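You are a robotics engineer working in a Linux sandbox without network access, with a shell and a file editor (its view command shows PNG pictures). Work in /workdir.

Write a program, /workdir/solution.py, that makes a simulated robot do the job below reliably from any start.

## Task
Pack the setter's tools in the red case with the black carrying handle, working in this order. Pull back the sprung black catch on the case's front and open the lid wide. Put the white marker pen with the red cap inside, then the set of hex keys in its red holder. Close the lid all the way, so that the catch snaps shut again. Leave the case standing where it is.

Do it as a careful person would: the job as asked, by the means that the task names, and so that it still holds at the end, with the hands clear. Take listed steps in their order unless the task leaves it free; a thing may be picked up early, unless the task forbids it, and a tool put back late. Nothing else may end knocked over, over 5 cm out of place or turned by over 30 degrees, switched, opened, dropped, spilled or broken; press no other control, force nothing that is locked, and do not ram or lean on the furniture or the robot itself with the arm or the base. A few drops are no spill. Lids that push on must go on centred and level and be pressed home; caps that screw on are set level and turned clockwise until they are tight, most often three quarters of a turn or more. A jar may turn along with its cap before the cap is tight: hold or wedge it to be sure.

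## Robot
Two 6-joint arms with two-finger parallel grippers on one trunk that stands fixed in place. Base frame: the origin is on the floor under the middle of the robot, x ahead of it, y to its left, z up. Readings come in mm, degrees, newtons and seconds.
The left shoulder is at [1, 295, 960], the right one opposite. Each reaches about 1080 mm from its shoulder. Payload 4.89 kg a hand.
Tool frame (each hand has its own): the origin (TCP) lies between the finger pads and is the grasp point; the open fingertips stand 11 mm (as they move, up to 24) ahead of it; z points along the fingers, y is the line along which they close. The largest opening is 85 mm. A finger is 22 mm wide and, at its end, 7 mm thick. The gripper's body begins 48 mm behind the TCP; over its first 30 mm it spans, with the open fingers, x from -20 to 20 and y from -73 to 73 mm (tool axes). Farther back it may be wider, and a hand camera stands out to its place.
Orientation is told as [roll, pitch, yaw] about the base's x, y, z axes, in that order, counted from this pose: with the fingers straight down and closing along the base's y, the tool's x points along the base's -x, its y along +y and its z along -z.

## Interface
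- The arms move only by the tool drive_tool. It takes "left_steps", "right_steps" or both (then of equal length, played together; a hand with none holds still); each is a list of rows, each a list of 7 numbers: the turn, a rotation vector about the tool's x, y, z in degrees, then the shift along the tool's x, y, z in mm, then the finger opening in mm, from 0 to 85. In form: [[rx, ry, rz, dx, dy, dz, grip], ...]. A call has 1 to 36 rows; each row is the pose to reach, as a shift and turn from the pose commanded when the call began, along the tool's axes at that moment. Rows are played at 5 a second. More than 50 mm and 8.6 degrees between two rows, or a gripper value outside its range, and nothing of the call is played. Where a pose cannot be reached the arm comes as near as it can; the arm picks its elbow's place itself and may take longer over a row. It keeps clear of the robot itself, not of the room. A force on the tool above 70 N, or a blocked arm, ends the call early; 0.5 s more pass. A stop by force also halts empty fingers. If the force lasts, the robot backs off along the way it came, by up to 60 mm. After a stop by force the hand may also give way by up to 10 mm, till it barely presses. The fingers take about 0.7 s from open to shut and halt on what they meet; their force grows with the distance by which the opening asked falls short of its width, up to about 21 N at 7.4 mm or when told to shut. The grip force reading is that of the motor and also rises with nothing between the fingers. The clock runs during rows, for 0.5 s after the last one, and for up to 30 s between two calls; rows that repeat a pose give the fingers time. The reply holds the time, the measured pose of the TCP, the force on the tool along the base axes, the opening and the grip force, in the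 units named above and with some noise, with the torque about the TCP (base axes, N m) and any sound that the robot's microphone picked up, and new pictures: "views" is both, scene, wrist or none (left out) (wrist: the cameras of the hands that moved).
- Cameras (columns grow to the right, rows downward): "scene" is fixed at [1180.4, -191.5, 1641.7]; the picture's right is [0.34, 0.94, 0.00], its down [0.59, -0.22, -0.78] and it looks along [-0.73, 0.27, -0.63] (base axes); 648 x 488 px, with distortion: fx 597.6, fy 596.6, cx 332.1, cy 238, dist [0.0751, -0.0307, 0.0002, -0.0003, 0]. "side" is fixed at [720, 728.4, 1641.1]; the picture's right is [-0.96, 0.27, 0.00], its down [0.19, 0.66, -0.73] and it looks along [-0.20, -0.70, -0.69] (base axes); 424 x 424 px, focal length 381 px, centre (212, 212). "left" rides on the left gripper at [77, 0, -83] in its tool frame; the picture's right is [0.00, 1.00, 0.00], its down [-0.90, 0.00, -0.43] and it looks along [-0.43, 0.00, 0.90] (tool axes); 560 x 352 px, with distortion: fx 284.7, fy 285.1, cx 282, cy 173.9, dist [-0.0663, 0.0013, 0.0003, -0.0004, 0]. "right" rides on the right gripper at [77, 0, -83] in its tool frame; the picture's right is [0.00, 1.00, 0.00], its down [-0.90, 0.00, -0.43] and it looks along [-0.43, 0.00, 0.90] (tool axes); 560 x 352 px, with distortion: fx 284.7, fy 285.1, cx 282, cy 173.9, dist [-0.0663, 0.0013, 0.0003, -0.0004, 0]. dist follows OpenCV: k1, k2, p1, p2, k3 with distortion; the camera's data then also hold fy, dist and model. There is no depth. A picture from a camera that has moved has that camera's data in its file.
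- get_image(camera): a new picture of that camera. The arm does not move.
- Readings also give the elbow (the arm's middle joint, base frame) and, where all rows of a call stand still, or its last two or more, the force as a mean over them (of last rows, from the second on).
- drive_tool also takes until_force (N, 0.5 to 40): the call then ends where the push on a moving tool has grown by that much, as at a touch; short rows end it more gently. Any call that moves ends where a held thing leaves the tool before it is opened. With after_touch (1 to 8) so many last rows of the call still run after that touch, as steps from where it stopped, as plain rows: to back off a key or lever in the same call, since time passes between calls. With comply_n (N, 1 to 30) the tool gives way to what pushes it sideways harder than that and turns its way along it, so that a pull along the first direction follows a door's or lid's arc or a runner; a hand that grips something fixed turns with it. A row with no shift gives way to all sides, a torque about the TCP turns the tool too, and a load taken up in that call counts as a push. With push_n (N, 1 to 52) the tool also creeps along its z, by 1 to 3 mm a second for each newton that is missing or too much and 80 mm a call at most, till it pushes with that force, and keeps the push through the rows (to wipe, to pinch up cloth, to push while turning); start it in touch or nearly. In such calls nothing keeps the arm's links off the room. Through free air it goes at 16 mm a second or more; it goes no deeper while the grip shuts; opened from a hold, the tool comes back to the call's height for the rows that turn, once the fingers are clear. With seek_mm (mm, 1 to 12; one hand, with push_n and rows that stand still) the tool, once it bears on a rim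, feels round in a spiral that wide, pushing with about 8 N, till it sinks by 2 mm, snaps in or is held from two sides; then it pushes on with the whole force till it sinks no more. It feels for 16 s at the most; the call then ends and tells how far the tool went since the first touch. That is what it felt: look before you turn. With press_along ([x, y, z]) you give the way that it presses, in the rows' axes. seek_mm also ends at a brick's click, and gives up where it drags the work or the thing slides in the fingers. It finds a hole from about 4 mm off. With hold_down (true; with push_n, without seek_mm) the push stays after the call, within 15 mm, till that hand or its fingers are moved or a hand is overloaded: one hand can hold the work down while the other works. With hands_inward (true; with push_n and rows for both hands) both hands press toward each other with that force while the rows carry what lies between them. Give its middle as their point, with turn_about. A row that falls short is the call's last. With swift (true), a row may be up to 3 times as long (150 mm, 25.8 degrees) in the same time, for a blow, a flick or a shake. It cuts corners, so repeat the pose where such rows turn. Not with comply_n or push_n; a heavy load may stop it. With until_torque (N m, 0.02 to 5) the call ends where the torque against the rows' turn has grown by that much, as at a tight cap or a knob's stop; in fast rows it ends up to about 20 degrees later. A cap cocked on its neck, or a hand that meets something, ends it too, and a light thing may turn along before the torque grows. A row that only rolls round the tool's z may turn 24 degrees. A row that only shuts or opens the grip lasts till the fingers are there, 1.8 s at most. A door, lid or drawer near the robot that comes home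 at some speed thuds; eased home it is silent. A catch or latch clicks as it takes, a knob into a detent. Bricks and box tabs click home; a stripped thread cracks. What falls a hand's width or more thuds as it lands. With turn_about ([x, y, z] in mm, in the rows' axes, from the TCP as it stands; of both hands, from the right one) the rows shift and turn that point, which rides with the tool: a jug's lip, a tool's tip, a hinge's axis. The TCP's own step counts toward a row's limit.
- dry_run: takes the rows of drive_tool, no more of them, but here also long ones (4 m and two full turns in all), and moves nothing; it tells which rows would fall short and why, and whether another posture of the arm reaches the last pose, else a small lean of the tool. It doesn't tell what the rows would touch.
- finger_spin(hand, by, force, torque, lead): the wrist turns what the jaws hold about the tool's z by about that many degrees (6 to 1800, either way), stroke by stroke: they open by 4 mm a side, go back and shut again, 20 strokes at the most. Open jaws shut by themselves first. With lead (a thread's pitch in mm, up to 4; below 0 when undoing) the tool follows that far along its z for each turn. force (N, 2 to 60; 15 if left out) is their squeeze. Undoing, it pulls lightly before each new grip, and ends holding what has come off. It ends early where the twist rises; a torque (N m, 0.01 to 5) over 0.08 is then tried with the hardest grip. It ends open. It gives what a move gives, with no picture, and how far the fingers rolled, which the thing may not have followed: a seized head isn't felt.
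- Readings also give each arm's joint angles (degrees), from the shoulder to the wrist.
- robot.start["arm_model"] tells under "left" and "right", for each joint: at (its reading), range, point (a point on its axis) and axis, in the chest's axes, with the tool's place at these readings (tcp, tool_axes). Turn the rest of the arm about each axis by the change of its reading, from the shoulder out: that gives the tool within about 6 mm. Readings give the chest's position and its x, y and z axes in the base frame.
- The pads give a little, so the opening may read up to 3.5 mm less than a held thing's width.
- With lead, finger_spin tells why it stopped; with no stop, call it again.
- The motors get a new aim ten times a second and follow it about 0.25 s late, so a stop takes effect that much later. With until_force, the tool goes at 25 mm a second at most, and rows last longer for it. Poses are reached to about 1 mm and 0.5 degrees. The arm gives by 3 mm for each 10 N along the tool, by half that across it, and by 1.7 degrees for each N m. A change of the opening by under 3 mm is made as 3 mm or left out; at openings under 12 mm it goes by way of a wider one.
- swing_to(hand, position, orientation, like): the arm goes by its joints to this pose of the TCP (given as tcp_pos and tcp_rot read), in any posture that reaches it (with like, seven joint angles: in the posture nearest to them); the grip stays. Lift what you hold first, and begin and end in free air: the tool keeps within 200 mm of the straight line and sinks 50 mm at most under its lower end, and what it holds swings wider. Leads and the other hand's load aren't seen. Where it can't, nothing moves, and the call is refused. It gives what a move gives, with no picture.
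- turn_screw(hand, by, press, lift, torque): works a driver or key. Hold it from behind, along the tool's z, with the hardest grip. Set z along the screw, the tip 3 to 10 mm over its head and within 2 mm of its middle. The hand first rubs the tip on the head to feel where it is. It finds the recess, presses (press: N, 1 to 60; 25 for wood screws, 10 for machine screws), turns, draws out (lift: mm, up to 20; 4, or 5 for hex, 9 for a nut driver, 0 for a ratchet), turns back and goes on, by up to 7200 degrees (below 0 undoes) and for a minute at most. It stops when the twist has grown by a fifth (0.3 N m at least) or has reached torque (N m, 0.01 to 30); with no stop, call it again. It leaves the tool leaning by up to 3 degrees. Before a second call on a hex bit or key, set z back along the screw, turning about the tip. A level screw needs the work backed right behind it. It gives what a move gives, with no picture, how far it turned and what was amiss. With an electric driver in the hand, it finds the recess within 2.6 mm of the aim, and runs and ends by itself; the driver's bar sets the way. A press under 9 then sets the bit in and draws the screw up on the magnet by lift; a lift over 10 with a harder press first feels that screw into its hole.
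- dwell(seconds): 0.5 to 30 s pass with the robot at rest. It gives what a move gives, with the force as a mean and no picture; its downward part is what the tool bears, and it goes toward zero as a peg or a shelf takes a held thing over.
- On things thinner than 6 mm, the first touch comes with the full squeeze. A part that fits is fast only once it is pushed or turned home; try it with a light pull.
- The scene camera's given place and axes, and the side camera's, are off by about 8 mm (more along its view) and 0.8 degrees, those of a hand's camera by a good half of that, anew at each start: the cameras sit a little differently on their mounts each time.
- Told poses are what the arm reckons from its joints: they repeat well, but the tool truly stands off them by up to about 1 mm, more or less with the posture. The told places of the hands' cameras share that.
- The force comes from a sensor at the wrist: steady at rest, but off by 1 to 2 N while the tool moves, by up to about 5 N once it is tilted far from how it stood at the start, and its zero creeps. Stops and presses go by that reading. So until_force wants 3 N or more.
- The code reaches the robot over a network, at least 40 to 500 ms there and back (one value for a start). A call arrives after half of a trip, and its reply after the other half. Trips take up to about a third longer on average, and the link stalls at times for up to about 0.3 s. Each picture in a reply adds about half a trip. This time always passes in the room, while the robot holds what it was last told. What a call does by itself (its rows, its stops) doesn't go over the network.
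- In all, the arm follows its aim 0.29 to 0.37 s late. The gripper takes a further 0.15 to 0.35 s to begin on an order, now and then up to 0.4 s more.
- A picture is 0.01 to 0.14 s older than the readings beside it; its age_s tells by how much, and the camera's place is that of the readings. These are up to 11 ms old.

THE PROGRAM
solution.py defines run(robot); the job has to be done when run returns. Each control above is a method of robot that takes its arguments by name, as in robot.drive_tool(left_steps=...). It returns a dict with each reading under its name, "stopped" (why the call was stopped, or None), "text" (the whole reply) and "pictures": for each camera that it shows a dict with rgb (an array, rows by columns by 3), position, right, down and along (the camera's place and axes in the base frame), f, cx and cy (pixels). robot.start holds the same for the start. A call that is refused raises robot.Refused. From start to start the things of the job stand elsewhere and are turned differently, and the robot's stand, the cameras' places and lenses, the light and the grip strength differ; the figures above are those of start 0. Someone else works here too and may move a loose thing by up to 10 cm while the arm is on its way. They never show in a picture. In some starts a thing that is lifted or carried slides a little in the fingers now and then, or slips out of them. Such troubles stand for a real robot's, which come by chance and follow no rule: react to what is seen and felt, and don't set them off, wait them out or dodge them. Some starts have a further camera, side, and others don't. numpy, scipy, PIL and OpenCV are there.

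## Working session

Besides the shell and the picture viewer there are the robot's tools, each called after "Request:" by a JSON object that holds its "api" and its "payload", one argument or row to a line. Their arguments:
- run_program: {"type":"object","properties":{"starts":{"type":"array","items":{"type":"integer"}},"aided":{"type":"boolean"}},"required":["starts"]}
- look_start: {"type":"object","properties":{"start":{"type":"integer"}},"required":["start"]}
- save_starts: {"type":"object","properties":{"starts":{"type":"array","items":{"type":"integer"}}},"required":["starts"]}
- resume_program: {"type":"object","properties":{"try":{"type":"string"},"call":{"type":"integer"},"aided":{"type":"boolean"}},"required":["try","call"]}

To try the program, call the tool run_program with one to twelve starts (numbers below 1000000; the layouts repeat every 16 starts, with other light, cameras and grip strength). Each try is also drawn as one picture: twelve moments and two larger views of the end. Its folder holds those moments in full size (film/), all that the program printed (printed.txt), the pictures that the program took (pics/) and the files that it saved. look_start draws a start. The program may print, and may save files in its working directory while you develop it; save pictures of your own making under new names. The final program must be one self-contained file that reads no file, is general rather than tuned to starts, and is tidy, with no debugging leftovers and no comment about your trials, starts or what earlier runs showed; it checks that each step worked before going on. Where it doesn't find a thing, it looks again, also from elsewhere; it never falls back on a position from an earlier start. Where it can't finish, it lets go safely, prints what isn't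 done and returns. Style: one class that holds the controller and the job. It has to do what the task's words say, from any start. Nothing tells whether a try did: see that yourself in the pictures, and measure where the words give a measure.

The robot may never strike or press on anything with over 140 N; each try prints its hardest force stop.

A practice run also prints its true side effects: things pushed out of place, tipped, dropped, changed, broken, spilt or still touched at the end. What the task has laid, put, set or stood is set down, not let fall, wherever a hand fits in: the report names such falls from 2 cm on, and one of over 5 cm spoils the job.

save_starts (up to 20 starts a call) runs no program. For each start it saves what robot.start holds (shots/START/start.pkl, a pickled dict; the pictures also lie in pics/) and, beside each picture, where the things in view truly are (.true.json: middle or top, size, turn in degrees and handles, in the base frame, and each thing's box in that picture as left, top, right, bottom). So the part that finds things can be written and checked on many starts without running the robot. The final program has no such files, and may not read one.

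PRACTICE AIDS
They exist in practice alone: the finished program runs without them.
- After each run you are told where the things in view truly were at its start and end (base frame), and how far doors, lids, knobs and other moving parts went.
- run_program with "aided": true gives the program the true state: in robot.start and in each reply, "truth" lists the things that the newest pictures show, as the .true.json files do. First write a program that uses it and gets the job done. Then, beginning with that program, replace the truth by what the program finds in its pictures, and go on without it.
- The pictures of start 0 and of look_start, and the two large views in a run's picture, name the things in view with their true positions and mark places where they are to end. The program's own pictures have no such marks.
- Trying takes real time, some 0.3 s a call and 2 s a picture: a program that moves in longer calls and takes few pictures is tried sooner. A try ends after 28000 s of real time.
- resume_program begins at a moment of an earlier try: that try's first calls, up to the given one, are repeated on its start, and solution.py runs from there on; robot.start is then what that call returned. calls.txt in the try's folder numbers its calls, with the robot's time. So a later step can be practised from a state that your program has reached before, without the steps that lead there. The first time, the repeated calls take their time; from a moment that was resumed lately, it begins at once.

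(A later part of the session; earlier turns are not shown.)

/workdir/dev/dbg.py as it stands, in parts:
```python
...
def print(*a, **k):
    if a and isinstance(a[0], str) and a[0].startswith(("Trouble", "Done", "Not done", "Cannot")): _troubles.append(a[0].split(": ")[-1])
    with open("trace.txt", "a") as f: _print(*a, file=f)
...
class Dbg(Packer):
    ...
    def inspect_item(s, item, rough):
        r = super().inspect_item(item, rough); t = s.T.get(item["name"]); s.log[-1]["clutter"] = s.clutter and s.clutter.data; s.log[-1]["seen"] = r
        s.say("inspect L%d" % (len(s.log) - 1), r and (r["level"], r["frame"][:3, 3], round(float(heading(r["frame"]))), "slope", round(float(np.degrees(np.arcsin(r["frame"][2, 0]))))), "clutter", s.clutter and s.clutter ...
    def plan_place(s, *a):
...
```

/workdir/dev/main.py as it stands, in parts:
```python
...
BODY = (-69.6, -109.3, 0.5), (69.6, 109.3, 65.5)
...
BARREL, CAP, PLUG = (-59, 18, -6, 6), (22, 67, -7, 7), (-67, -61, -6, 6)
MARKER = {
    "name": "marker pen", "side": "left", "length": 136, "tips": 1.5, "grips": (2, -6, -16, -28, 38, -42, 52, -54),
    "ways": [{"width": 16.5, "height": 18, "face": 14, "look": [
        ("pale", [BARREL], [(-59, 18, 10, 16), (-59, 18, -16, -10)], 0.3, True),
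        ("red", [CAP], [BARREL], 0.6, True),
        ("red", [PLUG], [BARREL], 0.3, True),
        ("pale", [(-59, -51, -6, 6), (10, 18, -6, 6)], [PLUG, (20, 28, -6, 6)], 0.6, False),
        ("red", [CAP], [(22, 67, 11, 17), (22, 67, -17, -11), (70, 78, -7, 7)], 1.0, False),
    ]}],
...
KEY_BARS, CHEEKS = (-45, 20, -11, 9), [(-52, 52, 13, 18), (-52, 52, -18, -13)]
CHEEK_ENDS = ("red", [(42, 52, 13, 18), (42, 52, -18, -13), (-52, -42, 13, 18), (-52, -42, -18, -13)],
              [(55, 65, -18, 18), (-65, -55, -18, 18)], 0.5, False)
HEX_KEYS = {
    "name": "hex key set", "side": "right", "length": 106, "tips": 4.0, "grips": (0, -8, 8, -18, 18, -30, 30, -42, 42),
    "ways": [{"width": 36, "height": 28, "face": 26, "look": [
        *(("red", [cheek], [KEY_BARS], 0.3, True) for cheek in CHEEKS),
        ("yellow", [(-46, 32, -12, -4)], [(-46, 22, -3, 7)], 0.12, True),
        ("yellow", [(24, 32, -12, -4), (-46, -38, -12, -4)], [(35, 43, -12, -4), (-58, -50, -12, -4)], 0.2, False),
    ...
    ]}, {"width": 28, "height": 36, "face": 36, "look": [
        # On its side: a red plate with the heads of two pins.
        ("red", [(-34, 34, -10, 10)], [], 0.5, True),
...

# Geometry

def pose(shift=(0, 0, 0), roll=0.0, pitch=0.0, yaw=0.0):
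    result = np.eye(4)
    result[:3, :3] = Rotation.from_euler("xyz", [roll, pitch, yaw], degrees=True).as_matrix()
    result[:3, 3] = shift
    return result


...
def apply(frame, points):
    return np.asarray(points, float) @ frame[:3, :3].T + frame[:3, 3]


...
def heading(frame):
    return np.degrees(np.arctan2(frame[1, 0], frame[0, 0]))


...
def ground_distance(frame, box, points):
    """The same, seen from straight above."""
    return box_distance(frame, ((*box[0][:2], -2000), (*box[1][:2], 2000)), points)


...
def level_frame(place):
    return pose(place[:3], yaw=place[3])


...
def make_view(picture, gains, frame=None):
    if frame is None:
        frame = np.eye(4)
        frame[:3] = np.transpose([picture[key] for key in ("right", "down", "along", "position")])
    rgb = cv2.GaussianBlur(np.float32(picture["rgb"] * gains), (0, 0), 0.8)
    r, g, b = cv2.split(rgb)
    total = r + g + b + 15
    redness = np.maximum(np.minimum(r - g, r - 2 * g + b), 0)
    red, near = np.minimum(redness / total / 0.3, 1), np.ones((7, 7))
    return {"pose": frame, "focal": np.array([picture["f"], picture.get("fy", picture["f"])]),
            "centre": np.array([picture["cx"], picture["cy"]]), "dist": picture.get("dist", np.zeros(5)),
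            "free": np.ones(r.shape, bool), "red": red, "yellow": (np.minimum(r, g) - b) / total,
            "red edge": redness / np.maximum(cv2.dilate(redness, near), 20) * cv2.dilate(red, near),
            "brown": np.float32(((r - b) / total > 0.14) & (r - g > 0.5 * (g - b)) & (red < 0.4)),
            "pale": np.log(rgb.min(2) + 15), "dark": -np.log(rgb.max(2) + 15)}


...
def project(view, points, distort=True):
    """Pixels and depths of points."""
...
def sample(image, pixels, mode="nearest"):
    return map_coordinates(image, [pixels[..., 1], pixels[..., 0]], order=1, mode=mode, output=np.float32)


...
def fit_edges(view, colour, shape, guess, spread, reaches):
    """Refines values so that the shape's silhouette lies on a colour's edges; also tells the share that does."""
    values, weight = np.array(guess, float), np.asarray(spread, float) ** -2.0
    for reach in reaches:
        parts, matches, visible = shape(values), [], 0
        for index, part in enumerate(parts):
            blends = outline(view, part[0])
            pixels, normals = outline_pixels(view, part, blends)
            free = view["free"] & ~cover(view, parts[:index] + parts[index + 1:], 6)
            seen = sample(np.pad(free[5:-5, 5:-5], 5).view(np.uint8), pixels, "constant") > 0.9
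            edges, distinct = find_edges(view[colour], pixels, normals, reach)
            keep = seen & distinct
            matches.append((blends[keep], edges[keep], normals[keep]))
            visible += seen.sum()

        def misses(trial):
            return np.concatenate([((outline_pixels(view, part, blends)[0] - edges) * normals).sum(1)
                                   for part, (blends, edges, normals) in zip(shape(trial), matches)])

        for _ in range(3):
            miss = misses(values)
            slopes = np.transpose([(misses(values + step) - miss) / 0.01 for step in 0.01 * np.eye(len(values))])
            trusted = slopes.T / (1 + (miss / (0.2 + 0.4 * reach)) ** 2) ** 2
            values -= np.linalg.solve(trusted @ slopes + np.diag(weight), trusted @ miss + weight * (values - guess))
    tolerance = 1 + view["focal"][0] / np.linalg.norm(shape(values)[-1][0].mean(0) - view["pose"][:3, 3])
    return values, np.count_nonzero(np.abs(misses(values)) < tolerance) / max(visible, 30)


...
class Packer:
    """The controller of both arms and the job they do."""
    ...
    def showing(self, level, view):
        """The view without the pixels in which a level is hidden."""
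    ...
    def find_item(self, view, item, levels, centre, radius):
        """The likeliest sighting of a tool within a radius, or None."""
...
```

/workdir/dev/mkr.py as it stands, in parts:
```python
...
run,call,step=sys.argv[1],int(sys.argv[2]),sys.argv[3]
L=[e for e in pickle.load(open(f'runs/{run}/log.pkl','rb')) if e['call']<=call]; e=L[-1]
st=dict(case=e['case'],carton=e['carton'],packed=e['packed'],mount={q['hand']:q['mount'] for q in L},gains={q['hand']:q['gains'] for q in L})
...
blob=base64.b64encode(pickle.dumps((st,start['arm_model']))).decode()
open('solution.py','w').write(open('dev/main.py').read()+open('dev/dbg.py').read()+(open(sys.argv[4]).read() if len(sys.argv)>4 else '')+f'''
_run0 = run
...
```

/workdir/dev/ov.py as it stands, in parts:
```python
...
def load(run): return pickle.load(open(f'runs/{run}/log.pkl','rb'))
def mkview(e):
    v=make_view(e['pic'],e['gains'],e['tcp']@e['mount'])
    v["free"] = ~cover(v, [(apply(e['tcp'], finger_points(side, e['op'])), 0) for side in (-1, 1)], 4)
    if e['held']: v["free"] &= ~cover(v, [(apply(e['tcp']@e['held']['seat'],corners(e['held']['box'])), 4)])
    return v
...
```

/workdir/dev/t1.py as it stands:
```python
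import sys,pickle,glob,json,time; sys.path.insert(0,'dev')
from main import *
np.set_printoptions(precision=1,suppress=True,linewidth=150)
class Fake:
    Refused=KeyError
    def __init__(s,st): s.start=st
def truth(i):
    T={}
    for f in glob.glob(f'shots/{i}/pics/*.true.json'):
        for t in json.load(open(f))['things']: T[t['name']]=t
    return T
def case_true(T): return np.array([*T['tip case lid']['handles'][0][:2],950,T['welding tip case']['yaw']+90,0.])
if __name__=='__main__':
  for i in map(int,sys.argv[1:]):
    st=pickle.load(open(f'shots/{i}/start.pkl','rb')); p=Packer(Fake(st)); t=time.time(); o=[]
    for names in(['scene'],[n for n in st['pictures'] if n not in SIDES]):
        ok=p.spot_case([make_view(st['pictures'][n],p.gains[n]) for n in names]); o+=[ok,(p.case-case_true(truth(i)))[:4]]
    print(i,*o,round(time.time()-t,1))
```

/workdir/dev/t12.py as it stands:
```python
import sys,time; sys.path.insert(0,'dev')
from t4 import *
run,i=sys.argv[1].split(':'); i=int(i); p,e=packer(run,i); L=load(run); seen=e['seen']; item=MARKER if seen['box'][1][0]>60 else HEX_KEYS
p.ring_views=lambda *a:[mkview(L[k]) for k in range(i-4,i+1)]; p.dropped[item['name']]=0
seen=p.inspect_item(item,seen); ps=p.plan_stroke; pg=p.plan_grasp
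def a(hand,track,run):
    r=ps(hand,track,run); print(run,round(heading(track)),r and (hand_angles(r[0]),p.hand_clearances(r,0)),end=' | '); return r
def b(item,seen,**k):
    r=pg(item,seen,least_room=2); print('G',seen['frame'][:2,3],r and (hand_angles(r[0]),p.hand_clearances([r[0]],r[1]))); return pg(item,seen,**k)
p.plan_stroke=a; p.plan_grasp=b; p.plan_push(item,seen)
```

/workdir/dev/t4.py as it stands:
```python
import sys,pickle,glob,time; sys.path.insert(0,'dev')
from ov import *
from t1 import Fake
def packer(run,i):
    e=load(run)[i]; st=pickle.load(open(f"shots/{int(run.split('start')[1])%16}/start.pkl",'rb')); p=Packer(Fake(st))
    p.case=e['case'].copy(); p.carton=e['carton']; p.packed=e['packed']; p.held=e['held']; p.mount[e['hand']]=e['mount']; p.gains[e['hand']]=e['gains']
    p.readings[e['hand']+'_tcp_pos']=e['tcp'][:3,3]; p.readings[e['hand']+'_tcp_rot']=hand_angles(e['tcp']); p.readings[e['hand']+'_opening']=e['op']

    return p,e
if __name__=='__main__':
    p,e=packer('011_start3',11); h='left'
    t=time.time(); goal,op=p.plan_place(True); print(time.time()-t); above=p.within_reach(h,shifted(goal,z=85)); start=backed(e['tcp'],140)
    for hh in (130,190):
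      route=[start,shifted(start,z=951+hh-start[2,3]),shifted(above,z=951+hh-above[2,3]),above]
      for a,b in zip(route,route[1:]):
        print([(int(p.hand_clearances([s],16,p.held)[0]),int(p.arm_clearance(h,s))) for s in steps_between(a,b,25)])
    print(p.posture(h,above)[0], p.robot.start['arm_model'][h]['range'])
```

Request:
{"api": "run_program", "payload": {
  "starts": [212,213,214,215,216,217],
  "aided": true
}}

```text
start 212: the program ran to its end; ended at 1880 s after 739 calls; force stops 0; side effects: paint marker was dropped, not set down; hex keys was dropped, not set down; marker pen was let fall 5 cm into its place; hex key set was let fall 22 cm into its place; picture: runs/029_start212/film.png
truly, at the start (base frame, mm): tip case lid middle [616.0, -31.0, 1026.0], turned to -0.0 degrees (shut 0.0, open 100.0); marker pen middle [600.0, 373.0, 829.0], turned -100.0 degrees; welding tip case middle [618.0, -31.0, 983.0], turned -75.0 degrees; hex key set middle [619.0, -414.0, 834.0], turned 12.0 degrees; tip case catch middle [541.0, -52.0, 1003.0], turned to -0.0 degrees (shut 0.0, open 40.0)
truly, at the end (base frame, mm): tip case lid middle [714.0, -6.0, 1084.0], turned to 100.0 degrees (shut 0.0, open 100.0); marker pen middle [602.0, 5.0, 963.0], turned 145.0 degrees; welding tip case middle [619.0, -31.0, 983.0], turned -75.0 degrees; hex key set middle [563.0, -226.0, 838.0], turned 19.0 degrees; tip case catch middle [706.0, -8.0, 1165.0], turned to -0.0 degrees (shut 0.0, open 40.0); taped carton middle [650.0, 0.0, 885.0], turned -90.0 degrees; stud middle [891.0, -28.0, 827.0], turned -25.0 degrees; stud middle [849.0, 111.0, 841.0], turned 88.0 degrees; hole gauge middle [890.0, -160.0, 835.0], turned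 -90.0 degrees; stud middle [861.0, 125.0, 840.0], turned -87.0 degrees; steel cup middle [860.0, 120.0, 845.0], turned -90.0 degrees; stud middle [918.0, -79.0, 827.0], turned 65.0 degrees; stud middle [905.0, 34.0, 827.0], turned 120.0 degrees; brass nut middle [868.0, -254.0, 830.0], turned -87.0 degrees; round table index button middle [781.0, 241.0, 865.0], slid to -0.0 (shut 0.0, open 4.0); round table power switch middle [781.0, 302.0, 872.0], turned to 0.0 degrees (shut 0.0, open 90.0)
truly, parts that move: tip case lid turns from 0 (shut) to 100 (open) degrees: -0 at the start, -0 to 100 on the way, 100 at the end; tip case catch turns from 0 (shut) to 40 (open) degrees: -0 at the start, -0 to 29.3 on the way, -0 at the end; round table power switch turns from 0 (shut) to 90 (open) degrees: 0 at the start, 0 to 0 on the way, 0 at the end; round table index button slides from 0 (shut) to 4 (open) mm: -0 at the start, -0 to -0 on the way, -0 at the end; small round table turns from 0 (shut) to 360 (open) degrees: -0 at the start, -0 to -0 on the way, -0 at the end; gauge plunger slides from 0 (shut) to 70 (open) mm: 0 at the start, 0 to 0 on the way, 0 at the end; first press button slides from 0 (shut) to 4 (open) mm: -0 at the start, -0 to -0 on the way, -0 at the end; reset button slides from 0 (shut) to 4 (open) mm: -0 at the start, -0 to -0 on the way, -0 at the end
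staged 6 {'there is no room to take the hex key set.': 13, 'the hex key set has been moved.': 2, 'the fingers shut to 0 mm, not on the hex key s': 4, 'the hex key set is no longer where it was.': 1, 'packing the hex key set, closing the lid, clea': 1}

start 213: the program ran to its end; ended at 798 s after 401 calls; force stops 0; side effects: paint marker was dropped, not set down; marker pen was let fall 7 cm into its place; picture: runs/029_start213/film.png
truly, at the start (base frame, mm): tip case lid middle [624.0, -16.0, 1026.0], turned to -0.0 degrees (shut 0.0, open 100.0); marker pen middle [581.0, 311.0, 829.0], turned 46.0 degrees; welding tip case middle [625.0, -14.0, 983.0], turned -49.0 degrees; hex key set middle [605.0, -487.0, 834.0], turned 23.0 degrees; tip case catch middle [564.0, -66.0, 1003.0], turned to -0.0 degrees (shut 0.0, open 40.0)
truly, at the end (base frame, mm): tip case lid middle [698.0, 49.0, 1084.0], turned to 100.0 degrees (shut 0.0, open 100.0); marker pen middle [602.0, 5.0, 962.0], turned -9.0 degrees; welding tip case middle [624.0, -16.0, 983.0], turned -49.0 degrees; hex key set middle [605.0, -487.0, 834.0], turned 23.0 degrees; tip case catch middle [692.0, 44.0, 1165.0], turned to -0.0 degrees (shut 0.0, open 40.0); taped carton middle [650.0, 0.0, 885.0], turned -90.0 degrees; stud middle [849.0, 111.0, 841.0], turned 88.0 degrees; stud middle [838.0, 120.0, 831.0], turned 175.0 degrees; stud middle [861.0, 125.0, 840.0], turned -87.0 degrees; steel cup middle [860.0, 120.0, 845.0], turned -90.0 degrees; stud middle [853.0, 120.0, 831.0], turned -5.0 degrees; round table index button middle [781.0, 241.0, 865.0], slid to -0.0 (shut 0.0, open 4.0); stud middle [891.0, -28.0, 827.0], turned -25.0 degrees; stud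 middle [867.0, 119.0, 831.0], turned 175.0 degrees; stud middle [882.0, 120.0, 831.0], turned -5.0 degrees; stud middle [905.0, 34.0, 827.0], turned 120.0 degrees
truly, parts that move: tip case lid turns from 0 (shut) to 100 (open) degrees: -0 at the start, -0 to 100 on the way, 100 at the end; tip case catch turns from 0 (shut) to 40 (open) degrees: -0 at the start, -0 to 30 on the way, -0 at the end; round table power switch turns from 0 (shut) to 90 (open) degrees: 0 at the start, 0 to 0 on the way, 0 at the end; round table index button slides from 0 (shut) to 4 (open) mm: -0 at the start, -0 to -0 on the way, -0 at the end; gauge plunger slides from 0 (shut) to 70 (open) mm: 0 at the start, 0 to 0 on the way, 0 at the end
staged 5 {'the marker pen is not seen in the case.': 6, 'packing the marker pen, packing the hex key se': 1}

start 214: the program ran to its end; ended at 895 s after 406 calls; force stops 0; side effects: hex keys was dropped, not set down; hex key set was let fall 6 cm into its place; picture: runs/029_start214/film.png
truly, at the start (base frame, mm): tip case lid middle [662.0, 17.0, 1026.0], turned to -0.0 degrees (shut 0.0, open 100.0); marker pen middle [666.0, 334.0, 829.0], turned -23.0 degrees; welding tip case middle [664.0, 17.0, 983.0], turned -79.0 degrees; hex key set middle [515.0, -305.0, 834.0], turned -164.0 degrees; tip case catch middle [585.0, 2.0, 1003.0], turned to -0.0 degrees (shut 0.0, open 40.0)
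truly, at the end (base frame, mm): tip case lid middle [661.0, 23.0, 1026.0], turned to -0.0 degrees (shut 0.0, open 100.0); marker pen middle [656.0, 61.0, 964.0], turned -42.0 degrees; welding tip case middle [663.0, 23.0, 983.0], turned -81.0 degrees; hex key set middle [662.0, -23.0, 972.0], turned -41.0 degrees; round table power switch middle [781.0, 302.0, 872.0], turned to 0.0 degrees (shut 0.0, open 90.0); tip case catch middle [584.0, 11.0, 1003.0], turned to -0.0 degrees (shut 0.0, open 40.0); round table index button middle [781.0, 241.0, 865.0], slid to -0.0 (shut 0.0, open 4.0); bare studded flange middle [785.0, -415.0, 837.0], turned -98.0 degrees; steel flange middle [837.0, 525.0, 891.0], turned -90.0 degrees
truly, parts that move: tip case lid turns from 0 (shut) to 100 (open) degrees: -0 at the start, -0 to 100 on the way, -0 at the end; tip case catch turns from 0 (shut) to 40 (open) degrees: -0 at the start, -0 to 38.5 on the way, -0 at the end; round table power switch turns from 0 (shut) to 90 (open) degrees: 0 at the start, 0 to 0 on the way, 0 at the end; round table index button slides from 0 (shut) to 4 (open) mm: -0 at the start, -0 to -0 on the way, -0 at the end; gauge plunger slides from 0 (shut) to 70 (open) mm: 0 at the start, 0 to 0 on the way, 0 at the end; small round table turns from 0 (shut) to 360 (open) degrees: -0 at the start, -0 to -0 on the way, -0 at the end; upper bench drawer slides from 0 (shut) to 360 (open) mm: 0 at the start, 0 to 0 on the way, 0 at the end; arbor press ram slides from 0 (shut) to 42 (open) mm: 0 at the start, 0 to 0 on the way, 0 at the end
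staged 8 {'the hex key set sits badly in the fingers.': 1, 'both tools are in the case and its catch is sh': 1}

start 215: the program ran to its end; ended at 523 s after 206 calls; force stops 0; side effects: paint marker was dropped, not set down; marker pen was let fall 23 cm into its place; picture: runs/029_start215/film.png
truly, at the start (base frame, mm): tip case lid middle [535.0, 67.0, 1026.0], turned to -0.0 degrees (shut 0.0, open 100.0); marker pen middle [544.0, 235.0, 829.0], turned 30.0 degrees; welding tip case middle [537.0, 67.0, 983.0], turned -95.0 degrees; hex key set middle [524.0, -325.0, 834.0], turned 12.0 degrees; tip case catch middle [457.0, 74.0, 1003.0], turned to -0.0 degrees (shut 0.0, open 40.0); taped carton middle [600.0, 0.0, 885.0], turned -90.0 degrees
truly, at the end (base frame, mm): tip case lid middle [634.0, 59.0, 1084.0], turned to 100.0 degrees (shut 0.0, open 100.0); marker pen middle [525.0, 158.0, 830.0], turned 0.0 degrees; welding tip case middle [536.0, 68.0, 983.0], turned -95.0 degrees; hex key set middle [524.0, -325.0, 834.0], turned 12.0 degrees; tip case catch middle [626.0, 60.0, 1165.0], turned to -0.0 degrees (shut 0.0, open 40.0); round table index button middle [731.0, 241.0, 865.0], slid to -0.0 (shut 0.0, open 4.0); round table power switch middle [731.0, 302.0, 872.0], turned to 0.0 degrees (shut 0.0, open 90.0); taped carton middle [600.0, 0.0, 885.0], turned -90.0 degrees; stud middle [811.0, 125.0, 840.0], turned -87.0 degrees; stud middle [799.0, 111.0, 841.0], turned 88.0 degrees; steel cup middle [810.0, 120.0, 845.0], turned -90.0 degrees; stud middle [817.0, 119.0, 831.0], turned 175.0 degrees; stud middle [832.0, 120.0, 831.0], turned -5.0 degrees; steel flange middle [787.0, 525.0, 891.0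], turned -90.0 degrees
truly, parts that move: tip case lid turns from 0 (shut) to 100 (open) degrees: -0 at the start, -0 to 100 on the way, 100 at the end; tip case catch turns from 0 (shut) to 40 (open) degrees: -0 at the start, -0 to 30 on the way, -0 at the end; round table power switch turns from 0 (shut) to 90 (open) degrees: 0 at the start, 0 to 0 on the way, 0 at the end; round table index button slides from 0 (shut) to 4 (open) mm: -0 at the start, -0 to -0 on the way, -0 at the end; gauge plunger slides from 0 (shut) to 70 (open) mm: 0 at the start, 0 to 0 on the way, 0 at the end; scale power button slides from 0 (shut) to 4 (open) mm: -0 at the start, -0 to -0 on the way, -0 at the end; scale tare button slides from 0 (shut) to 4 (open) mm: -0 at the start, -0 to -0 on the way, -0 at the end
staged 3 {'there is no room to take the marker pen.': 6, 'packing the marker pen, packing the hex key se': 1}

start 216: the program ran to its end; ended at 1711 s after 510 calls; force stops 0; side effects: hex keys on the floor; paint marker was dropped, not set down; marker pen was let fall 7 cm into its place; picture: runs/029_start216/film.png
truly, at the start (base frame, mm): tip case lid middle [640.0, -76.0, 1026.0], turned to -0.0 degrees (shut 0.0, open 100.0); marker pen middle [628.0, 213.0, 829.0], turned 129.0 degrees; welding tip case middle [642.0, -77.0, 983.0], turned -113.0 degrees; hex key set middle [686.0, -442.0, 834.0], turned 136.0 degrees; tip case catch middle [569.0, -45.0, 1003.0], turned to -0.0 degrees (shut 0.0, open 40.0)
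truly, at the end (base frame, mm): tip case lid middle [732.0, -116.0, 1084.0], turned to 100.0 degrees (shut 0.0, open 100.0); marker pen middle [638.0, -46.0, 963.0], turned 36.0 degrees; welding tip case middle [642.0, -76.0, 983.0], turned -114.0 degrees; tip case catch middle [724.0, -113.0, 1165.0], turned to -0.0 degrees (shut 0.0, open 40.0); taped carton middle [700.0, -50.0, 885.0], turned -90.0 degrees; round table power switch middle [831.0, 252.0, 872.0], turned to 0.0 degrees (shut 0.0, open 90.0)
truly, parts that move: tip case lid turns from 0 (shut) to 100 (open) degrees: -0 at the start, -0 to 100 on the way, 100 at the end; tip case catch turns from 0 (shut) to 40 (open) degrees: -0 at the start, -0 to 30.9 on the way, -0 at the end; round table power switch turns from 0 (shut) to 90 (open) degrees: 0 at the start, 0 to 0 on the way, 0 at the end; round table index button slides from 0 (shut) to 4 (open) mm: -0 at the start, -0 to -0 on the way, -0 at the end; gauge plunger slides from 0 (shut) to 70 (open) mm: 0 at the start, 0 to 0 on the way, 0 at the end; first press button slides from 0 (shut) to 4 (open) mm: -0 at the start, -0 to -0 on the way, -0 at the end; reset button slides from 0 (shut) to 4 (open) mm: -0 at the start, -0 to -0 on the way, -0 at the end; upper bench drawer slides from 0 (shut) to 360 (open) mm: 0 at the start, 0 to 0 on the way, 0 at the end
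staged 6 {'the hex key set is nowhere to be seen.': 1, 'there is no room to take the hex key set.': 6, 'packing the hex key set, closing the lid, clea': 1}

start 217: the program ran to its end; ended at 792 s after 346 calls; force stops 0; side effects: paint marker was dropped, not set down; marker pen was let fall 11 cm into its place; picture: runs/029_start217/film.png
truly, at the start (base frame, mm): tip case lid middle [693.0, 56.0, 1026.0], turned to -0.0 degrees (shut 0.0, open 100.0); marker pen middle [683.0, 409.0, 829.0], turned -167.0 degrees; welding tip case middle [695.0, 56.0, 983.0], turned -93.0 degrees; hex key set middle [625.0, -536.0, 834.0], turned -63.0 degrees; tip case catch middle [615.0, 60.0, 1003.0], turned to -0.0 degrees (shut 0.0, open 40.0)
truly, at the end (base frame, mm): tip case lid middle [691.0, 63.0, 1026.0], turned to -0.0 degrees (shut 0.0, open 100.0); marker pen middle [691.0, 73.0, 962.0], turned -134.0 degrees; welding tip case middle [692.0, 63.0, 983.0], turned -94.0 degrees; hex key set middle [696.0, 16.0, 968.0], turned -134.0 degrees; tip case catch middle [612.0, 69.0, 1003.0], turned to -0.0 degrees (shut 0.0, open 40.0); round table power switch middle [831.0, 302.0, 872.0], turned to 0.0 degrees (shut 0.0, open 90.0); round table index button middle [831.0, 241.0, 865.0], slid to -0.0 (shut 0.0, open 4.0)
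truly, parts that move: tip case lid turns from 0 (shut) to 100 (open) degrees: -0 at the start, -0 to 100 on the way, -0 at the end; tip case catch turns from 0 (shut) to 40 (open) degrees: -0 at the start, -0 to 37.2 on the way, -0 at the end; round table power switch turns from 0 (shut) to 90 (open) degrees: 0 at the start, 0 to 0 on the way, 0 at the end; round table index button slides from 0 (shut) to 4 (open) mm: -0 at the start, -0 to -0 on the way, -0 at the end; gauge plunger slides from 0 (shut) to 70 (open) mm: 0 at the start, 0 to 0 on the way, 0 at the end; small round table turns from 0 (shut) to 360 (open) degrees: -0 at the start, -0 to -0 on the way, -0 at the end; reset button slides from 0 (shut) to 4 (open) mm: -0 at the start, -0 to -0 on the way, -0 at the end; first press button slides from 0 (shut) to 4 (open) mm: -0 at the start, -0 to -0 on the way, -0 at the end
staged 8 {'both tools are in the case and its catch is sh': 1}
```

```bash
cd /workdir; cat > dev/last.sh <<'EOF'
#!/bin/bash
# last.sh RUN N: the trace from the last staged drop or slip on
f=/workdir/runs/$1/trace.txt; n=$(grep -n -E "STAGED|SLIP" $f | grep -E "${4:-.}" | tail -${3:-2} | head -1 | cut -d: -f1); tail -n +$n $f | grep -v -E "case L|open (left|right)|heard|slipped out" | sed -e 's/array//g; s/np.float64//g; s/  */ /g' | cut -c1-200 | head -$2
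EOF
chmod +x dev/last.sh; for r in 212 213 215 216; do echo == $r; dev/last.sh 029_start$r 12; done
```

```text
== 212
[454s c232] STAGED hex key set at [ -28.9 -119.3 130. ] -> case [-102.6 -173.8 -112. ] 4 carton [ -89.2 -227.1 -112. ] 19.0 tilt 90 [820.0, 856.0]
[454s c232] SLIP hex key set after 12.5s from origin [ 5.5 312.7 233.7] in case [-13.6 -69.2 130.7] None
[464s c238] find L77 hex key set ('rim', ([ 653.1, -44.7, 1022.7]), -25.5, 1, 1.46) 12.0 true ([563.0, -226.0, 838.0], 19.0, 90)
[492s c249] find L82 hex key set ('rim', ([ 658.7, -45.6, 1022.7]), -30.0, 1, 1.58) 12.0 true ([563.0, -226.0, 838.0], 19.0, 90)
[492s c249] inspect L82 ('rim', ([ 667.3, -48.8, 1001.6]), -33, 'slope', 34) clutter None true ([563.0, -226.0, 838.0], 19.0, 90, [820.0, 856.0])
[492s c249] grasp ([-18.0, -10.0, 23.0], [21.0, -34.0, -33.0], 58.0) 12.8
[503s c252] find L83 hex key set ('rim', ([ 660.4, -49.9, 1022.7]), 104.2, 1, 1.36) 12.0 true ([563.0, -226.0, 838.0], 19.0, 90)
[503s c252] grasp ([0.0, 10.0, 23.0], [24.0, -0.0, -76.0], 58.0) 15.4
[511s c254] find L84 hex key set ('rim', ([ 712.2, -71.2, 1022.7]), 130.5, 1, 1.42) 12.0 true ([563.0, -226.0, 838.0], 19.0, 90)
[511s c254] grasp None None
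Trouble packing the hex key set: there is no room to take the hex key set.
[527s c260] find L86 hex key set ('rim', ([ 653.1, -44.4, 1022.8]), 154.5, 1, 1.46) 12.0 true ([563.0, -226.0, 838.0], 19.0, 90)
== 213
[358s c177] STAGED marker pen at [-12.4 33. 72.7] -> case [-16.1 35.6 12.3] -49 carton [-63.8 -0.4 13.1] -8.0 tilt 36 [949.0, 976.0]
[358s c177] SLIP marker pen after 7.0s from origin [ 0. -0. 77.7] in case [-12.4 33. 108. ] None
[371s c184] find L58 marker pen ('case', ([586.1, -1.4, 962.3]), -9.0, 1, 2.03) 5.0 true ([587.0, -1.0, 962.0], -8.0, 36)
[392s c195] find L63 marker pen ('case', ([586.2, -0.9, 962.3]), -9.0, 1, 1.97) 5.0 true ([587.0, -1.0, 962.0], -8.0, 36)
[392s c195] inspect L63 ('case', ([586.9, -1. , 962.3]), -9, 'slope', 0) clutter None true ([587.0, -1.0, 962.0], -8.0, 36, [949.0, 976.0])
[392s c195] grasp ([2.0, 3.0, 19.0], [-8.0, -0.0, -9.0], 38.5) 9.7
[399s c198] grasp ([2.0, 3.0, 19.0], [-8.0, -0.0, -8.0], 38.5) 10.3
[405s c201] feel left 0.7 None [-0.5, 0.1, 0.8]
[408s c203] feel left 2.7 touch [-1.2, -0.2, 1.5]
[413s c206] seat L67 [ 2.3 0. 19.3] -> [ 2.2 0. 16.8] tilt -0.9 True true [ 2.6 -1.2 19. ]
[413s c206] place [ 1.6 30.1 29.4] [ -0. 1. -50.] room 17.1
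[419s c209] seat L68 [ 2.2 0. 16.8] -> [ 2.2 0. 16.8] tilt -0.9 True true [ 2.5 -0.7 18.5]
== 215
[247s c117] STAGED marker pen at [-30.4 220.8 130. ] -> case [ -17.9 88.9 -118.6] 5 carton [ -76.8 161.3 -119.5] 0.0 tilt 36 [816.0, 843.0]
[247s c117] SLIP marker pen after 10.1s from origin [ 2.8 -54.7 233.3] in case [-24. 175.7 130.3] None
[254s c121] find L35 marker pen ('bench', ([523.6, 159.9, 827.6]), 0.0, 1, 1.81) 5.0 true ([525.0, 158.0, 830.0], 0.0, 36)
[273s c132] find L40 marker pen ('bench', ([524.6, 159.9, 827.6]), 0.0, 1, 1.92) 5.0 true ([525.0, 158.0, 830.0], 0.0, 36)
[273s c132] inspect L40 ('bench', ([524.7, 159.9, 827.6]), 0, 'slope', 0) clutter 1767 true ([525.0, 158.0, 830.0], 0.0, 36, [816.0, 843.0])
[273s c132] grasp None None
[273s c132] push None
Trouble packing the marker pen: there is no room to take the marker pen.
[307s c136] find L41 marker pen ('bench', ([523.8, 159.9, 827.6]), 0.0, 1, 1.82) 5.0 true ([525.0, 158.0, 830.0], 0.0, 36)
[326s c147] find L46 marker pen ('bench', ([524.3, 159.4, 827.6]), 0.0, 1, 1.9) 5.0 true ([525.0, 158.0, 830.0], 0.0, 36)
[326s c147] inspect L46 ('bench', ([524.4, 159.9, 827.6]), 0, 'slope', 0) clutter 1599 true ([525.0, 158.0, 830.0], 0.0, 36, [816.0, 843.0])
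[326s c147] grasp None None
== 216
[546s c233] STAGED hex key set at [ -18. -187.2 130. ] -> case [-303.5 -128.1 -934.4] 66 carton [-390.3 -18.3 -935.2] 42.0 tilt 0 [0.0, 28.0]
[546s c233] SLIP hex key set after 13.8s from origin [-167.8 246.2 231.3] in case [ -64.3 -158.9 129.6] None
[556s c238] find L77 hex key set None None true ([311.0, -70.0, 14.0], 42.0, 0)
[592s c243] find L79 hex key set ('case', ([651. , -48. , 966.3]), 20.3, 1, 1.41) 12.0 true ([311.0, -70.0, 14.0], 42.0, 0)
[623s c254] find L84 hex key set ('case', ([649.1, -48.3, 966.3]), -159.8, 1, 1.35) 12.0 true ([311.0, -70.0, 14.0], 42.0, 0)
[623s c254] inspect L84 None clutter None true ([311.0, -70.0, 14.0], 42.0, 0, [0.0, 28.0])
[632s c257] find L85 hex key set ('rim', ([ 679. , -85.6, 1021.3]), -164.2, 1.12, 1.15) 12.0 true ([311.0, -70.0, 14.0], 42.0, 0)
[681s c268] find L90 hex key set ('rim', ([ 701.3, -39.2, 1021.3]), -162.0, 0.88, 1.28) 12.0 true ([311.0, -70.0, 14.0], 42.0, 0)
[681s c268] inspect L90 None clutter None true ([311.0, -70.0, 14.0], 42.0, 0, [0.0, 28.0])
[696s c271] find L91 hex key set None None true ([311.0, -70.0, 14.0], 42.0, 0)
[724s c274] find L92 hex key set None None true ([311.0, -70.0, 14.0], 42.0, 0)
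[737s c277] find L93 hex key set None None true ([311.0, -70.0, 14.0], 42.0, 0)
```

```bash
cd /workdir; dev/last.sh 029_start213 18 | tail -6; cat > dev/t13.py <<'EOF'
"""t13.py h|m run:idx:levels ... -> sighting overlays"""
import sys,time; sys.path.insert(0,'dev')
from t4 import *
item=HEX_KEYS if sys.argv[1]=='h' else MARKER; ims=[]
for a in sys.argv[2:]:
    run,i,lv=a.split(':'); p,e=packer(run,int(i)); v=mkview(e); p.dropped[item['name']]=0
    r=p.find_item(v,item,lv.split(','),e['tcp'][:3,3]+(60,0,0),330); im=np.ascontiguousarray(e['pic']['rgb'][...,::-1]); t=e['truth'][item['name']]
    print(a,r and (r['level'],r['frame'][:3,3],round(heading(r['frame'])),round(r['rank'],2),r['face'][2,3],len(r['probes'])),t['centre'],t['tilt'])
    if r:
        h=r['box'][1]; q=project(v,apply(r['frame']@r['face'],[(-h[0],-h[1],0),(h[0],-h[1],0),(h[0],h[1],0),(-h[0],h[1],0)]))[0]; cv2.polylines(im,[np.int32(q)],True,(255,255,0))
    ims.append(im)
while len(ims)%2: ims.append(im*0)
cv2.imwrite('view/m.png',np.vstack([np.hstack(ims[k:k+2]) for k in range(0,len(ims),2)]))
EOF
python3 dev/t13.py h 029_start212:77:rim 029_start212:82:rim 029_start216:79:case 029_start216:85:rim; python3 dev/t12.py 029_start215:40 | cut -c1-400 | head
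```

```text
[424s c210] feel left 32.2 touch [-0.8, -0.2, 1.2]
[436s c216] find L70 marker pen ('case', ([561.7, 10.7, 962.4]), 169.5, 1, 2.12) 5.0 true ([601.0, 4.0, 962.0], -9.0, 54)
Trouble packing the marker pen: the marker pen is not seen in the case.
[444s c221] find L72 marker pen ('case', ([561.5, 10.8, 962.3]), 169.5, 1, 2.1) 5.0 true ([601.0, 4.0, 962.0], -9.0, 54)
[465s c232] find L77 marker pen ('case', ([600.8, 4.5, 962.3]), -9.8, 1, 2.14) 5.0 true ([601.0, 4.0, 962.0], -9.0, 54)
[465s c232] inspect L77 ('case', ([600.5, 4.6, 962.3]), -10, 'slope', 0) clutter None true ([601.0, 4.0, 962.0], -9.0, 54, [948.0, 976.0])
029_start212:77:rim ('rim', array([ 653.1,  -44.7, 1022.7]), -26, np.float64(1.46), np.float64(12.0), 6) [563.0, -226.0, 838.0] 90
029_start212:82:rim ('rim', array([ 654.6,  -50.6, 1022.7]), -24, np.float64(1.47), np.float64(12.0), 6) [563.0, -226.0, 838.0] 90
029_start216:79:case ('case', array([651. , -48. , 966.3]), 20, np.float64(1.41), np.float64(12.0), 6) [311.0, -70.0, 14.0] 0
029_start216:85:rim ('rim', array([ 679. ,  -85.6, 1021.3]), -164, np.float64(1.15), np.float64(12.0), 6) [311.0, -70.0, 14.0] 0
40 0 None | 40 -5 None | 40 5 None | 40 180 None | 40 175 None | 40 -175 None | 60 0 None | 60 -5 None | 60 5 None | 60 180 None | 60 175 None | 60 -175 None | 80 0 None | 80 -5 None | 80 5 None | 100 0 None | 100 -5 None | 100 5 None | 120 0 None | 120 5 None | 140 0 None | 140 5 None | 160 0 None | 160 5 None | 180 0 None | 180 5 None | 200 0 None | 200 5 None | 220 0 None | 220 5 None | 
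```

View /workdir/view/m.png

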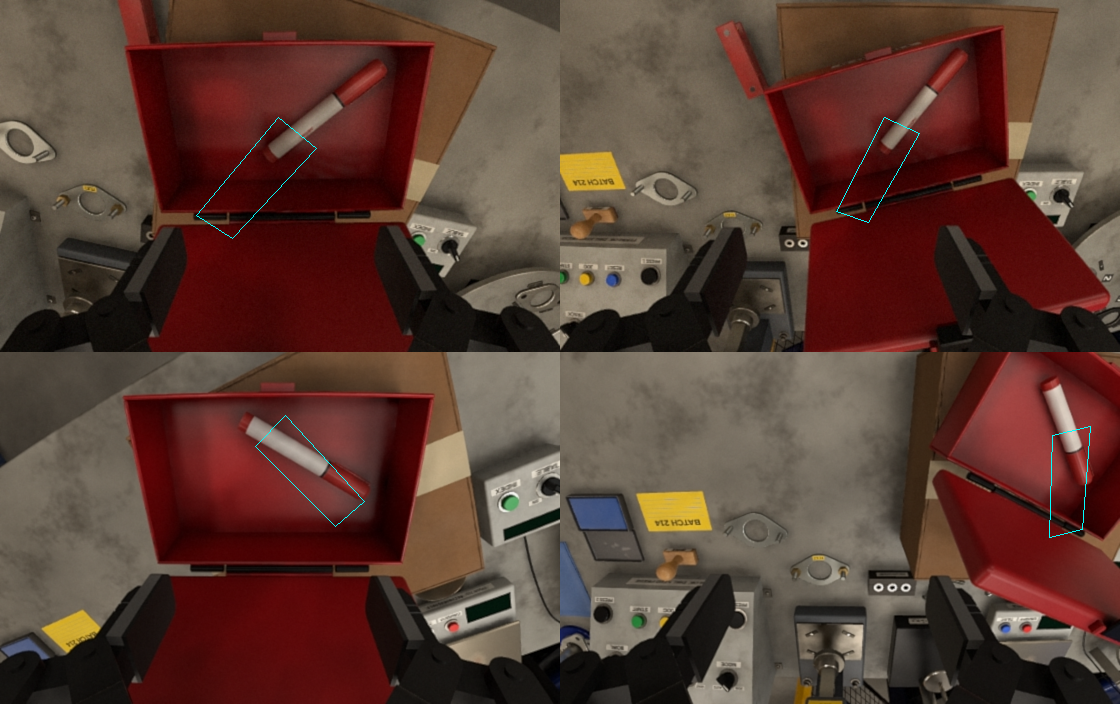

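```bash
cd /workdir; cat > dev/t14.py <<'EOF'
import sys,re,glob,os; sys.path.insert(0,'dev')
from t4 import *
ims=[]; seenk=set(); idx=[]
for d in sorted(glob.glob('runs/0[12]*')):
    if not os.path.exists(d+'/log.pkl'): continue
    try: L=load(d[5:])
    except Exception: continue
    for i,e in enumerate(L):
        t=e.get('truth',{}).get('hex key set')
        if not t or e['held'] or t['tilt']<20 or 'mount' not in e: continue
        key=(d,tuple(np.round(np.array(t['centre'])/8)))
        v=mkview(e); top=pose((*t['centre'][:2],t['foot_top_z'][1]),yaw=t['yaw'])
        g=np.stack(np.broadcast_arrays(np.arange(-75,75,.6)[None,:],np.arange(40,-40,-.6)[:,None],0.),-1); px=project(v,apply(top,g))[0]
        if key in seenk or sample(v['free'].view(np.uint8),px,'constant').min()<.5 or np.linalg.norm(v['pose'][:3,3]-t['centre'])>350: continue
        seenk.add(key); im=cv2.remap(np.ascontiguousarray(np.clip(e['pic']['rgb']*e['gains']*1.2,0,255).astype(np.uint8)[...,::-1]),*np.float32(px).transpose(2,0,1),cv2.INTER_CUBIC)
        cv2.putText(im,f"{d[5:8]}/{d[14:]}:{i} t{t['tilt']} z{t['centre'][2]:.0f}",(2,12),0,.4,(0,255,255)); ims.append(im)
print(len(ims))
while len(ims)%5: ims.append(ims[0]*0)
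cv2.imwrite('view/m.png',np.vstack([np.hstack(ims[k:k+5]) for k in range(0,len(ims),5)]))
EOF
python3 dev/t14.py; cp view/m.png view/a.png; python3 dev/t13.py m 029_start213:70:case 029_start215:40:bench
```

```text
10
029_start213:70:case ('case', array([561.7,  10.6, 962.4]), 170, np.float64(2.12), np.float64(5.0), 5) [601.0, 4.0, 962.0] 54
029_start215:40:bench ('bench', array([525. , 159.7, 827.6]), 0, np.float64(1.9), np.float64(5.0), 5) [525.0, 158.0, 830.0] 36
```

View /workdir/view/a.png

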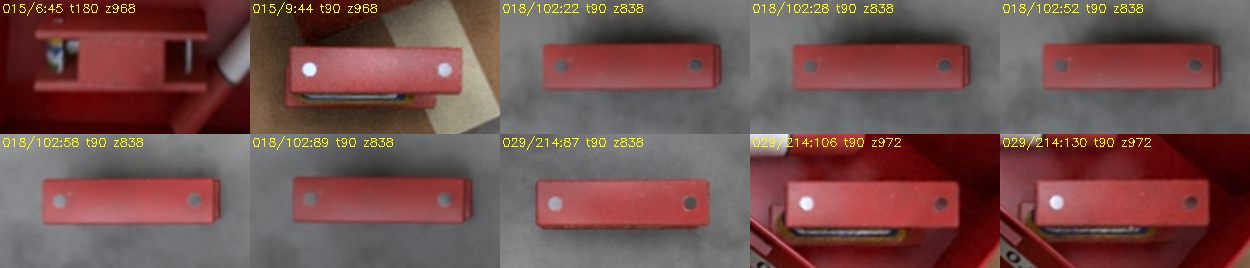

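View /workdir/view/m.png

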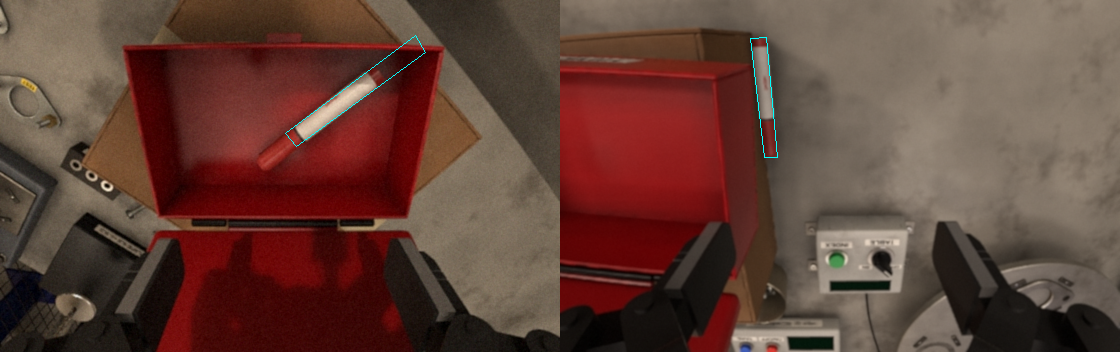

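```bash
cd /workdir; cat > dev/t15.py <<'EOF'
"""scores find_item on logged views; builds dev/set.pkl once"""
import sys,re,glob,os,time; sys.path.insert(0,'dev')
from t4 import *
from multiprocessing import Pool
cv2.setNumThreads(1)
if not os.path.exists('dev/set.pkl'):
    S=[]
    for d in sorted(glob.glob('runs/01[4589]*')+glob.glob('runs/02[29]*')+glob.glob('runs/0[3-9]*')):
        if not os.path.exists(d+'/log.pkl'): continue
        L=load(d[5:]); done={}
        for i,e in enumerate(L):
            if e['held'] or e['carton'] is None or e['case'][4]!=100 or e['op']<80 or not e.get('truth'): continue
            v=mkview(e); case=level_frame(e['case']); px=project(v,apply(case,[(0,0,0)]))[0][0]
            for item in (MARKER,HEX_KEYS):
                t=e['truth'].get(item['name'])
                if not t: continue
                c=np.array(t['centre']); inside=ground_distance(case,BODY,c)<0 and c[2]>e['case'][2]
                level='case' if inside else 'carton' if c[2]>e['case'][2] else 'bench'
                ends=apply(pose(c,yaw=t['yaw']),[(-60,0,8),(0,0,8),(60,0,8)])
                p=Packer.__new__(Packer); p.case=e['case']; p.carton=e['carton']
                vis=sample(p.showing(level,v)['free'].view(np.uint8),project(v,ends)[0],'constant').min()>.5 and c[2]>800
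                kinds=[('pos',level)] if vis and 150<np.linalg.norm(v['pose'][:3,3]-c)<520 else []
                if not inside and 60<px[0]<500 and 30<px[1]<260 and item is HEX_KEYS and 'marker pen' in e['packed']: kinds.append(('neg','case,rim'))
                for kind,lv in kinds:
                    key=(item['name'],kind,tuple(np.round(c/15))); done[key]=done.get(key,0)+1
                    odd=item is HEX_KEYS and t['tilt']>20
                    if done[key] in ((1,2,3,5) if odd else (1,4,9) if kind=='neg' else (1,4) if lv!='bench' else (1,)) and (lv!='bench' or odd or len(S)%3==0): S.append((d[5:],i,item['name'],kind,lv,e))
    pickle.dump(S,open('dev/set.pkl','wb'))
S=pickle.load(open('dev/set.pkl','rb'))
def job(k):
    run,i,name,kind,lv,e=S[k]; item=MARKER if name[0]=='m' else HEX_KEYS; t=e['truth'][name]; c=np.array(t['centre'])
    p=Packer.__new__(Packer); p.case=e['case']; p.carton=e['carton']; p.packed={k:v for k,v in e['packed'].items() if k!=name}; p.dropped={name:0}
    r=p.find_item(mkview(e),item,lv.split(','),c if kind=='pos' else p.case,70 if kind=='pos' else 130)
    way=0 if item is MARKER else round(t['tilt']/90)
    return (name[0],kind,lv,way),f'{run}:{i}',r and r['rank'],r and np.linalg.norm(r['frame'][:2,3]-c[:2]),r and abs((heading(r['frame'])-t['yaw']+90)%180-90)
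if __name__=='__main__':
    R={}; sel=[k for k in range(len(S)) if len(sys.argv)<2 or S[k][2][0]==sys.argv[1]]
    with Pool(2) as P:
        for key,*r in P.map(job,sel,4): R.setdefault(key if key[1]=='pos' else key[:3],[]).append(r)
    for key in sorted(R):
        rs=R[key]; ranks=np.array([r[1] or 0 for r in rs])
        if key[1]=='neg': print(key,len(rs),'false',[(r[0],round(float(r[1]),2)) for r in rs if r[1]][:8],(ranks>0).sum()); continue
        ok=[r for r in rs if r[1] and r[2]<6]
        print(key,len(rs),'rank',np.percentile(ranks,[0,10,50]).round(2).tolist(),'err',ok and np.percentile([r[2] for r in ok],[50,90]),ok and np.percentile([r[3] for r in ok],[50,90]),'bad',len(rs)-len(ok),[(r[0],r[2] and round(r[2])) for r in rs if r not in ok][:8])
EOF
time python3 dev/t15.py
```

```text
('h', 'neg', 'case,rim') 19 false [('014_start4:26', 1.33), ('014_start4:33', 1.5), ('014_start4:50', 1.31), ('015_start9:41', 1.75), ('015_start9:42', 1.42), ('015_start9:46', 1.7), ('015_start9:51', 1.72), ('029_start212:76', 1.18)] 18
('h', 'pos', 'bench', 0) 4 rank [1.5, 1.5, 1.54] err [3.5 4.1] [0.5 0.7] bad 0 []
('h', 'pos', 'bench', 1) 18 rank [1.52, 1.55, 1.86] err [2.5 2.8] [0.2 0.3] bad 0 []
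('h', 'pos', 'carton', 0) 4 rank [1.68, 1.72, 1.85] err [3.4 5.2] [0.8 1. ] bad 0 []
('h', 'pos', 'carton', 1) 4 rank [1.84, 1.85, 1.89] err [3.  3.2] [0.2 0.2] bad 0 []
('h', 'pos', 'case', 0) 30 rank [1.41, 1.54, 1.82] err [2.1 3.6] [0.2 2.4] bad 14 [('014_start1:22', 33), ('014_start2:28', 30), ('014_start7:22', 30), ('019_start104:22', 75), ('019_start106:33', 30), ('019_start107:22', 46), ('019_start108:23', 31), ('019_start111:26', 74)]
('h', 'pos', 'case', 1) 7 rank [1.53, 1.54, 1.95] err [1.1 1.6] [0.2 0.5] bad 0 []
('h', 'pos', 'case', 2) 4 rank [0.0, 0.25, 1.0] err [4.4 4.4] [0.2 0.2] bad 3 [('015_start6:45', 68), ('015_start6:54', None), ('015_start6:63', 7)]
('m', 'pos', 'bench', 0) 6 rank [1.24, 1.28, 1.49] err [2.6 3.6] [0.5 1. ] bad 1 [('014_start1:7', 6)]
('m', 'pos', 'case', 0) 94 rank [1.7, 1.8, 2.0] err [2.1 3.7] [0.5 1.5] bad 9 [('014_start2:14', 35), ('014_start7:14', 40), ('015_start9:21', 39), ('018_start102:14', 37), ('019_start107:14', 40), ('019_start113:14', 38), ('022_start200:22', 41), ('022_start205:14', 38)]
real	4m39.804s
user	8m20.163s
sys	0m1.522s
```

```bash
cd /workdir; python3 - <<'EOF'
s=open('dev/main.py').read()
def rep(a,b,n=1):
    global s
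    assert s.count(a)==n,(a,s.count(a)); s=s.replace(a,b)
def between(a,b,new):
    global s
    i=s.index(a); j=s.index(b,i); s=s[:i]+new+s[j:]
rep('''("red", [CAP], [(22, 67, 11, 17), (22, 67, -17, -11), (70, 78, -7, 7)], 1.0, False),''','''("light red", [CAP], [(22, 67, 11, 17), (22, 67, -17, -11), (70, 78, -7, 7)], 0.35, False),''')
rep('''CHEEK_ENDS = ("red", [''','''CHEEK_ENDS = ("light red", [''')
rep('''(-65, -55, -18, 18)], 0.5, False)''','''(-65, -55, -18, 18)], 0.4, False)''')
between('''        # On its side:''','''    ]}],
}


# Geometry''','''        # On its side: a plate with the heads of two pins.
        *(("light red", [(-34, 34, -10, 10)], [(-50, 50, y - 2, y + 2)], 0.3, True) for y in (-18, 18)),
        *(("light red", [(pin + x - 1, pin + x + 1, y - 2, y + 2)], [(pin - 2, pin + 2, -2, 2)], 0.3, True)
          for pin in (-40.5, 40.5) for x, y in ((-8, 0), (8, 0), (0, -9), (0, 9))),
    ]}, {"width": 36, "height": 28, "face": 26, "look": [
        # Upside down: a web between the cheeks, which is open at both ends.
        *(("light red", [(-22, 22, -16, 16)], [(-22, 22, y - 2, y + 2)], 0.3, True) for y in (-23, 23)),
        *(("light red", [(x - 9, x + 9, y - 2, y + 2)], [(x - 7, x + 7, beside - 2, beside + 2)], 0.2, True)
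          for x in (-38, 38) for y, beside in ((-16, -23), (-16, -8), (16, 8), (16, 23))),
        *(("light red", [(-22, 22, -10, 10)], [(x - 7, x + 7, -10, 10)], 0.3, True) for x in (-38, 38)),
        CHEEK_ENDS,
''')
rep('''    red, near = np.minimum(redness / total / 0.3, 1), np.ones((7, 7))
''','''    red, near = np.minimum(redness / total / 0.3, 1), np.ones((7, 7))
    glow = np.minimum(2 * red, 1) * (r + 15) ** 2
''')
rep('''            "red edge": redness''','''            "light red": glow / np.maximum(cv2.dilate(glow, np.ones((25, 25))), 2500) * cv2.dilate(red, near),
            "red edge": redness''')
open('dev/main.py','w').write(s)
EOF
time python3 dev/t15.py
```

```text
multiprocessing.pool.RemoteTraceback: 
"""
Traceback (most recent call last):
  File "/workdir/dev/t15.py", line 33, in job
    r=p.find_item(mkview(e),item,lv.split(','),c if kind=='pos' else p.case,70 if kind=='pos' else 130)
  File "/workdir/dev/main.py", line 824, in find_item
    for place in scan_look(self.showing(level, view), probes, np.append(centre[:2], floor + way["face"]),
                 ~~~~~~~~~^^^^^^^^^^^^^^^^^^^^^^^^^^^^^^^^^^^^^^^^^^^^^^^^^^^^^^^^^^^^^^^^^^^^^^^^^^^^^^^
  File "/workdir/dev/main.py", line 486, in scan_look
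    near_red = cv2.dilate(np.uint8(maps["red"] > 0.3), np.ones((half, half)))
                                   ~~~~^^^^^^^
KeyError: 'red'
"""

The above exception was the direct cause of the following exception:

Traceback (most recent call last):
  File "/workdir/dev/t15.py", line 39, in <module>
    for key,*r in P.map(job,sel,4): R.setdefault(key if key[1]=='pos' else key[:3],[]).append(r)
                  ~~~~~^^^^^^^^^^^
KeyError: 'red'

real	0m25.244s
user	0m48.163s
sys	0m0.258s
```

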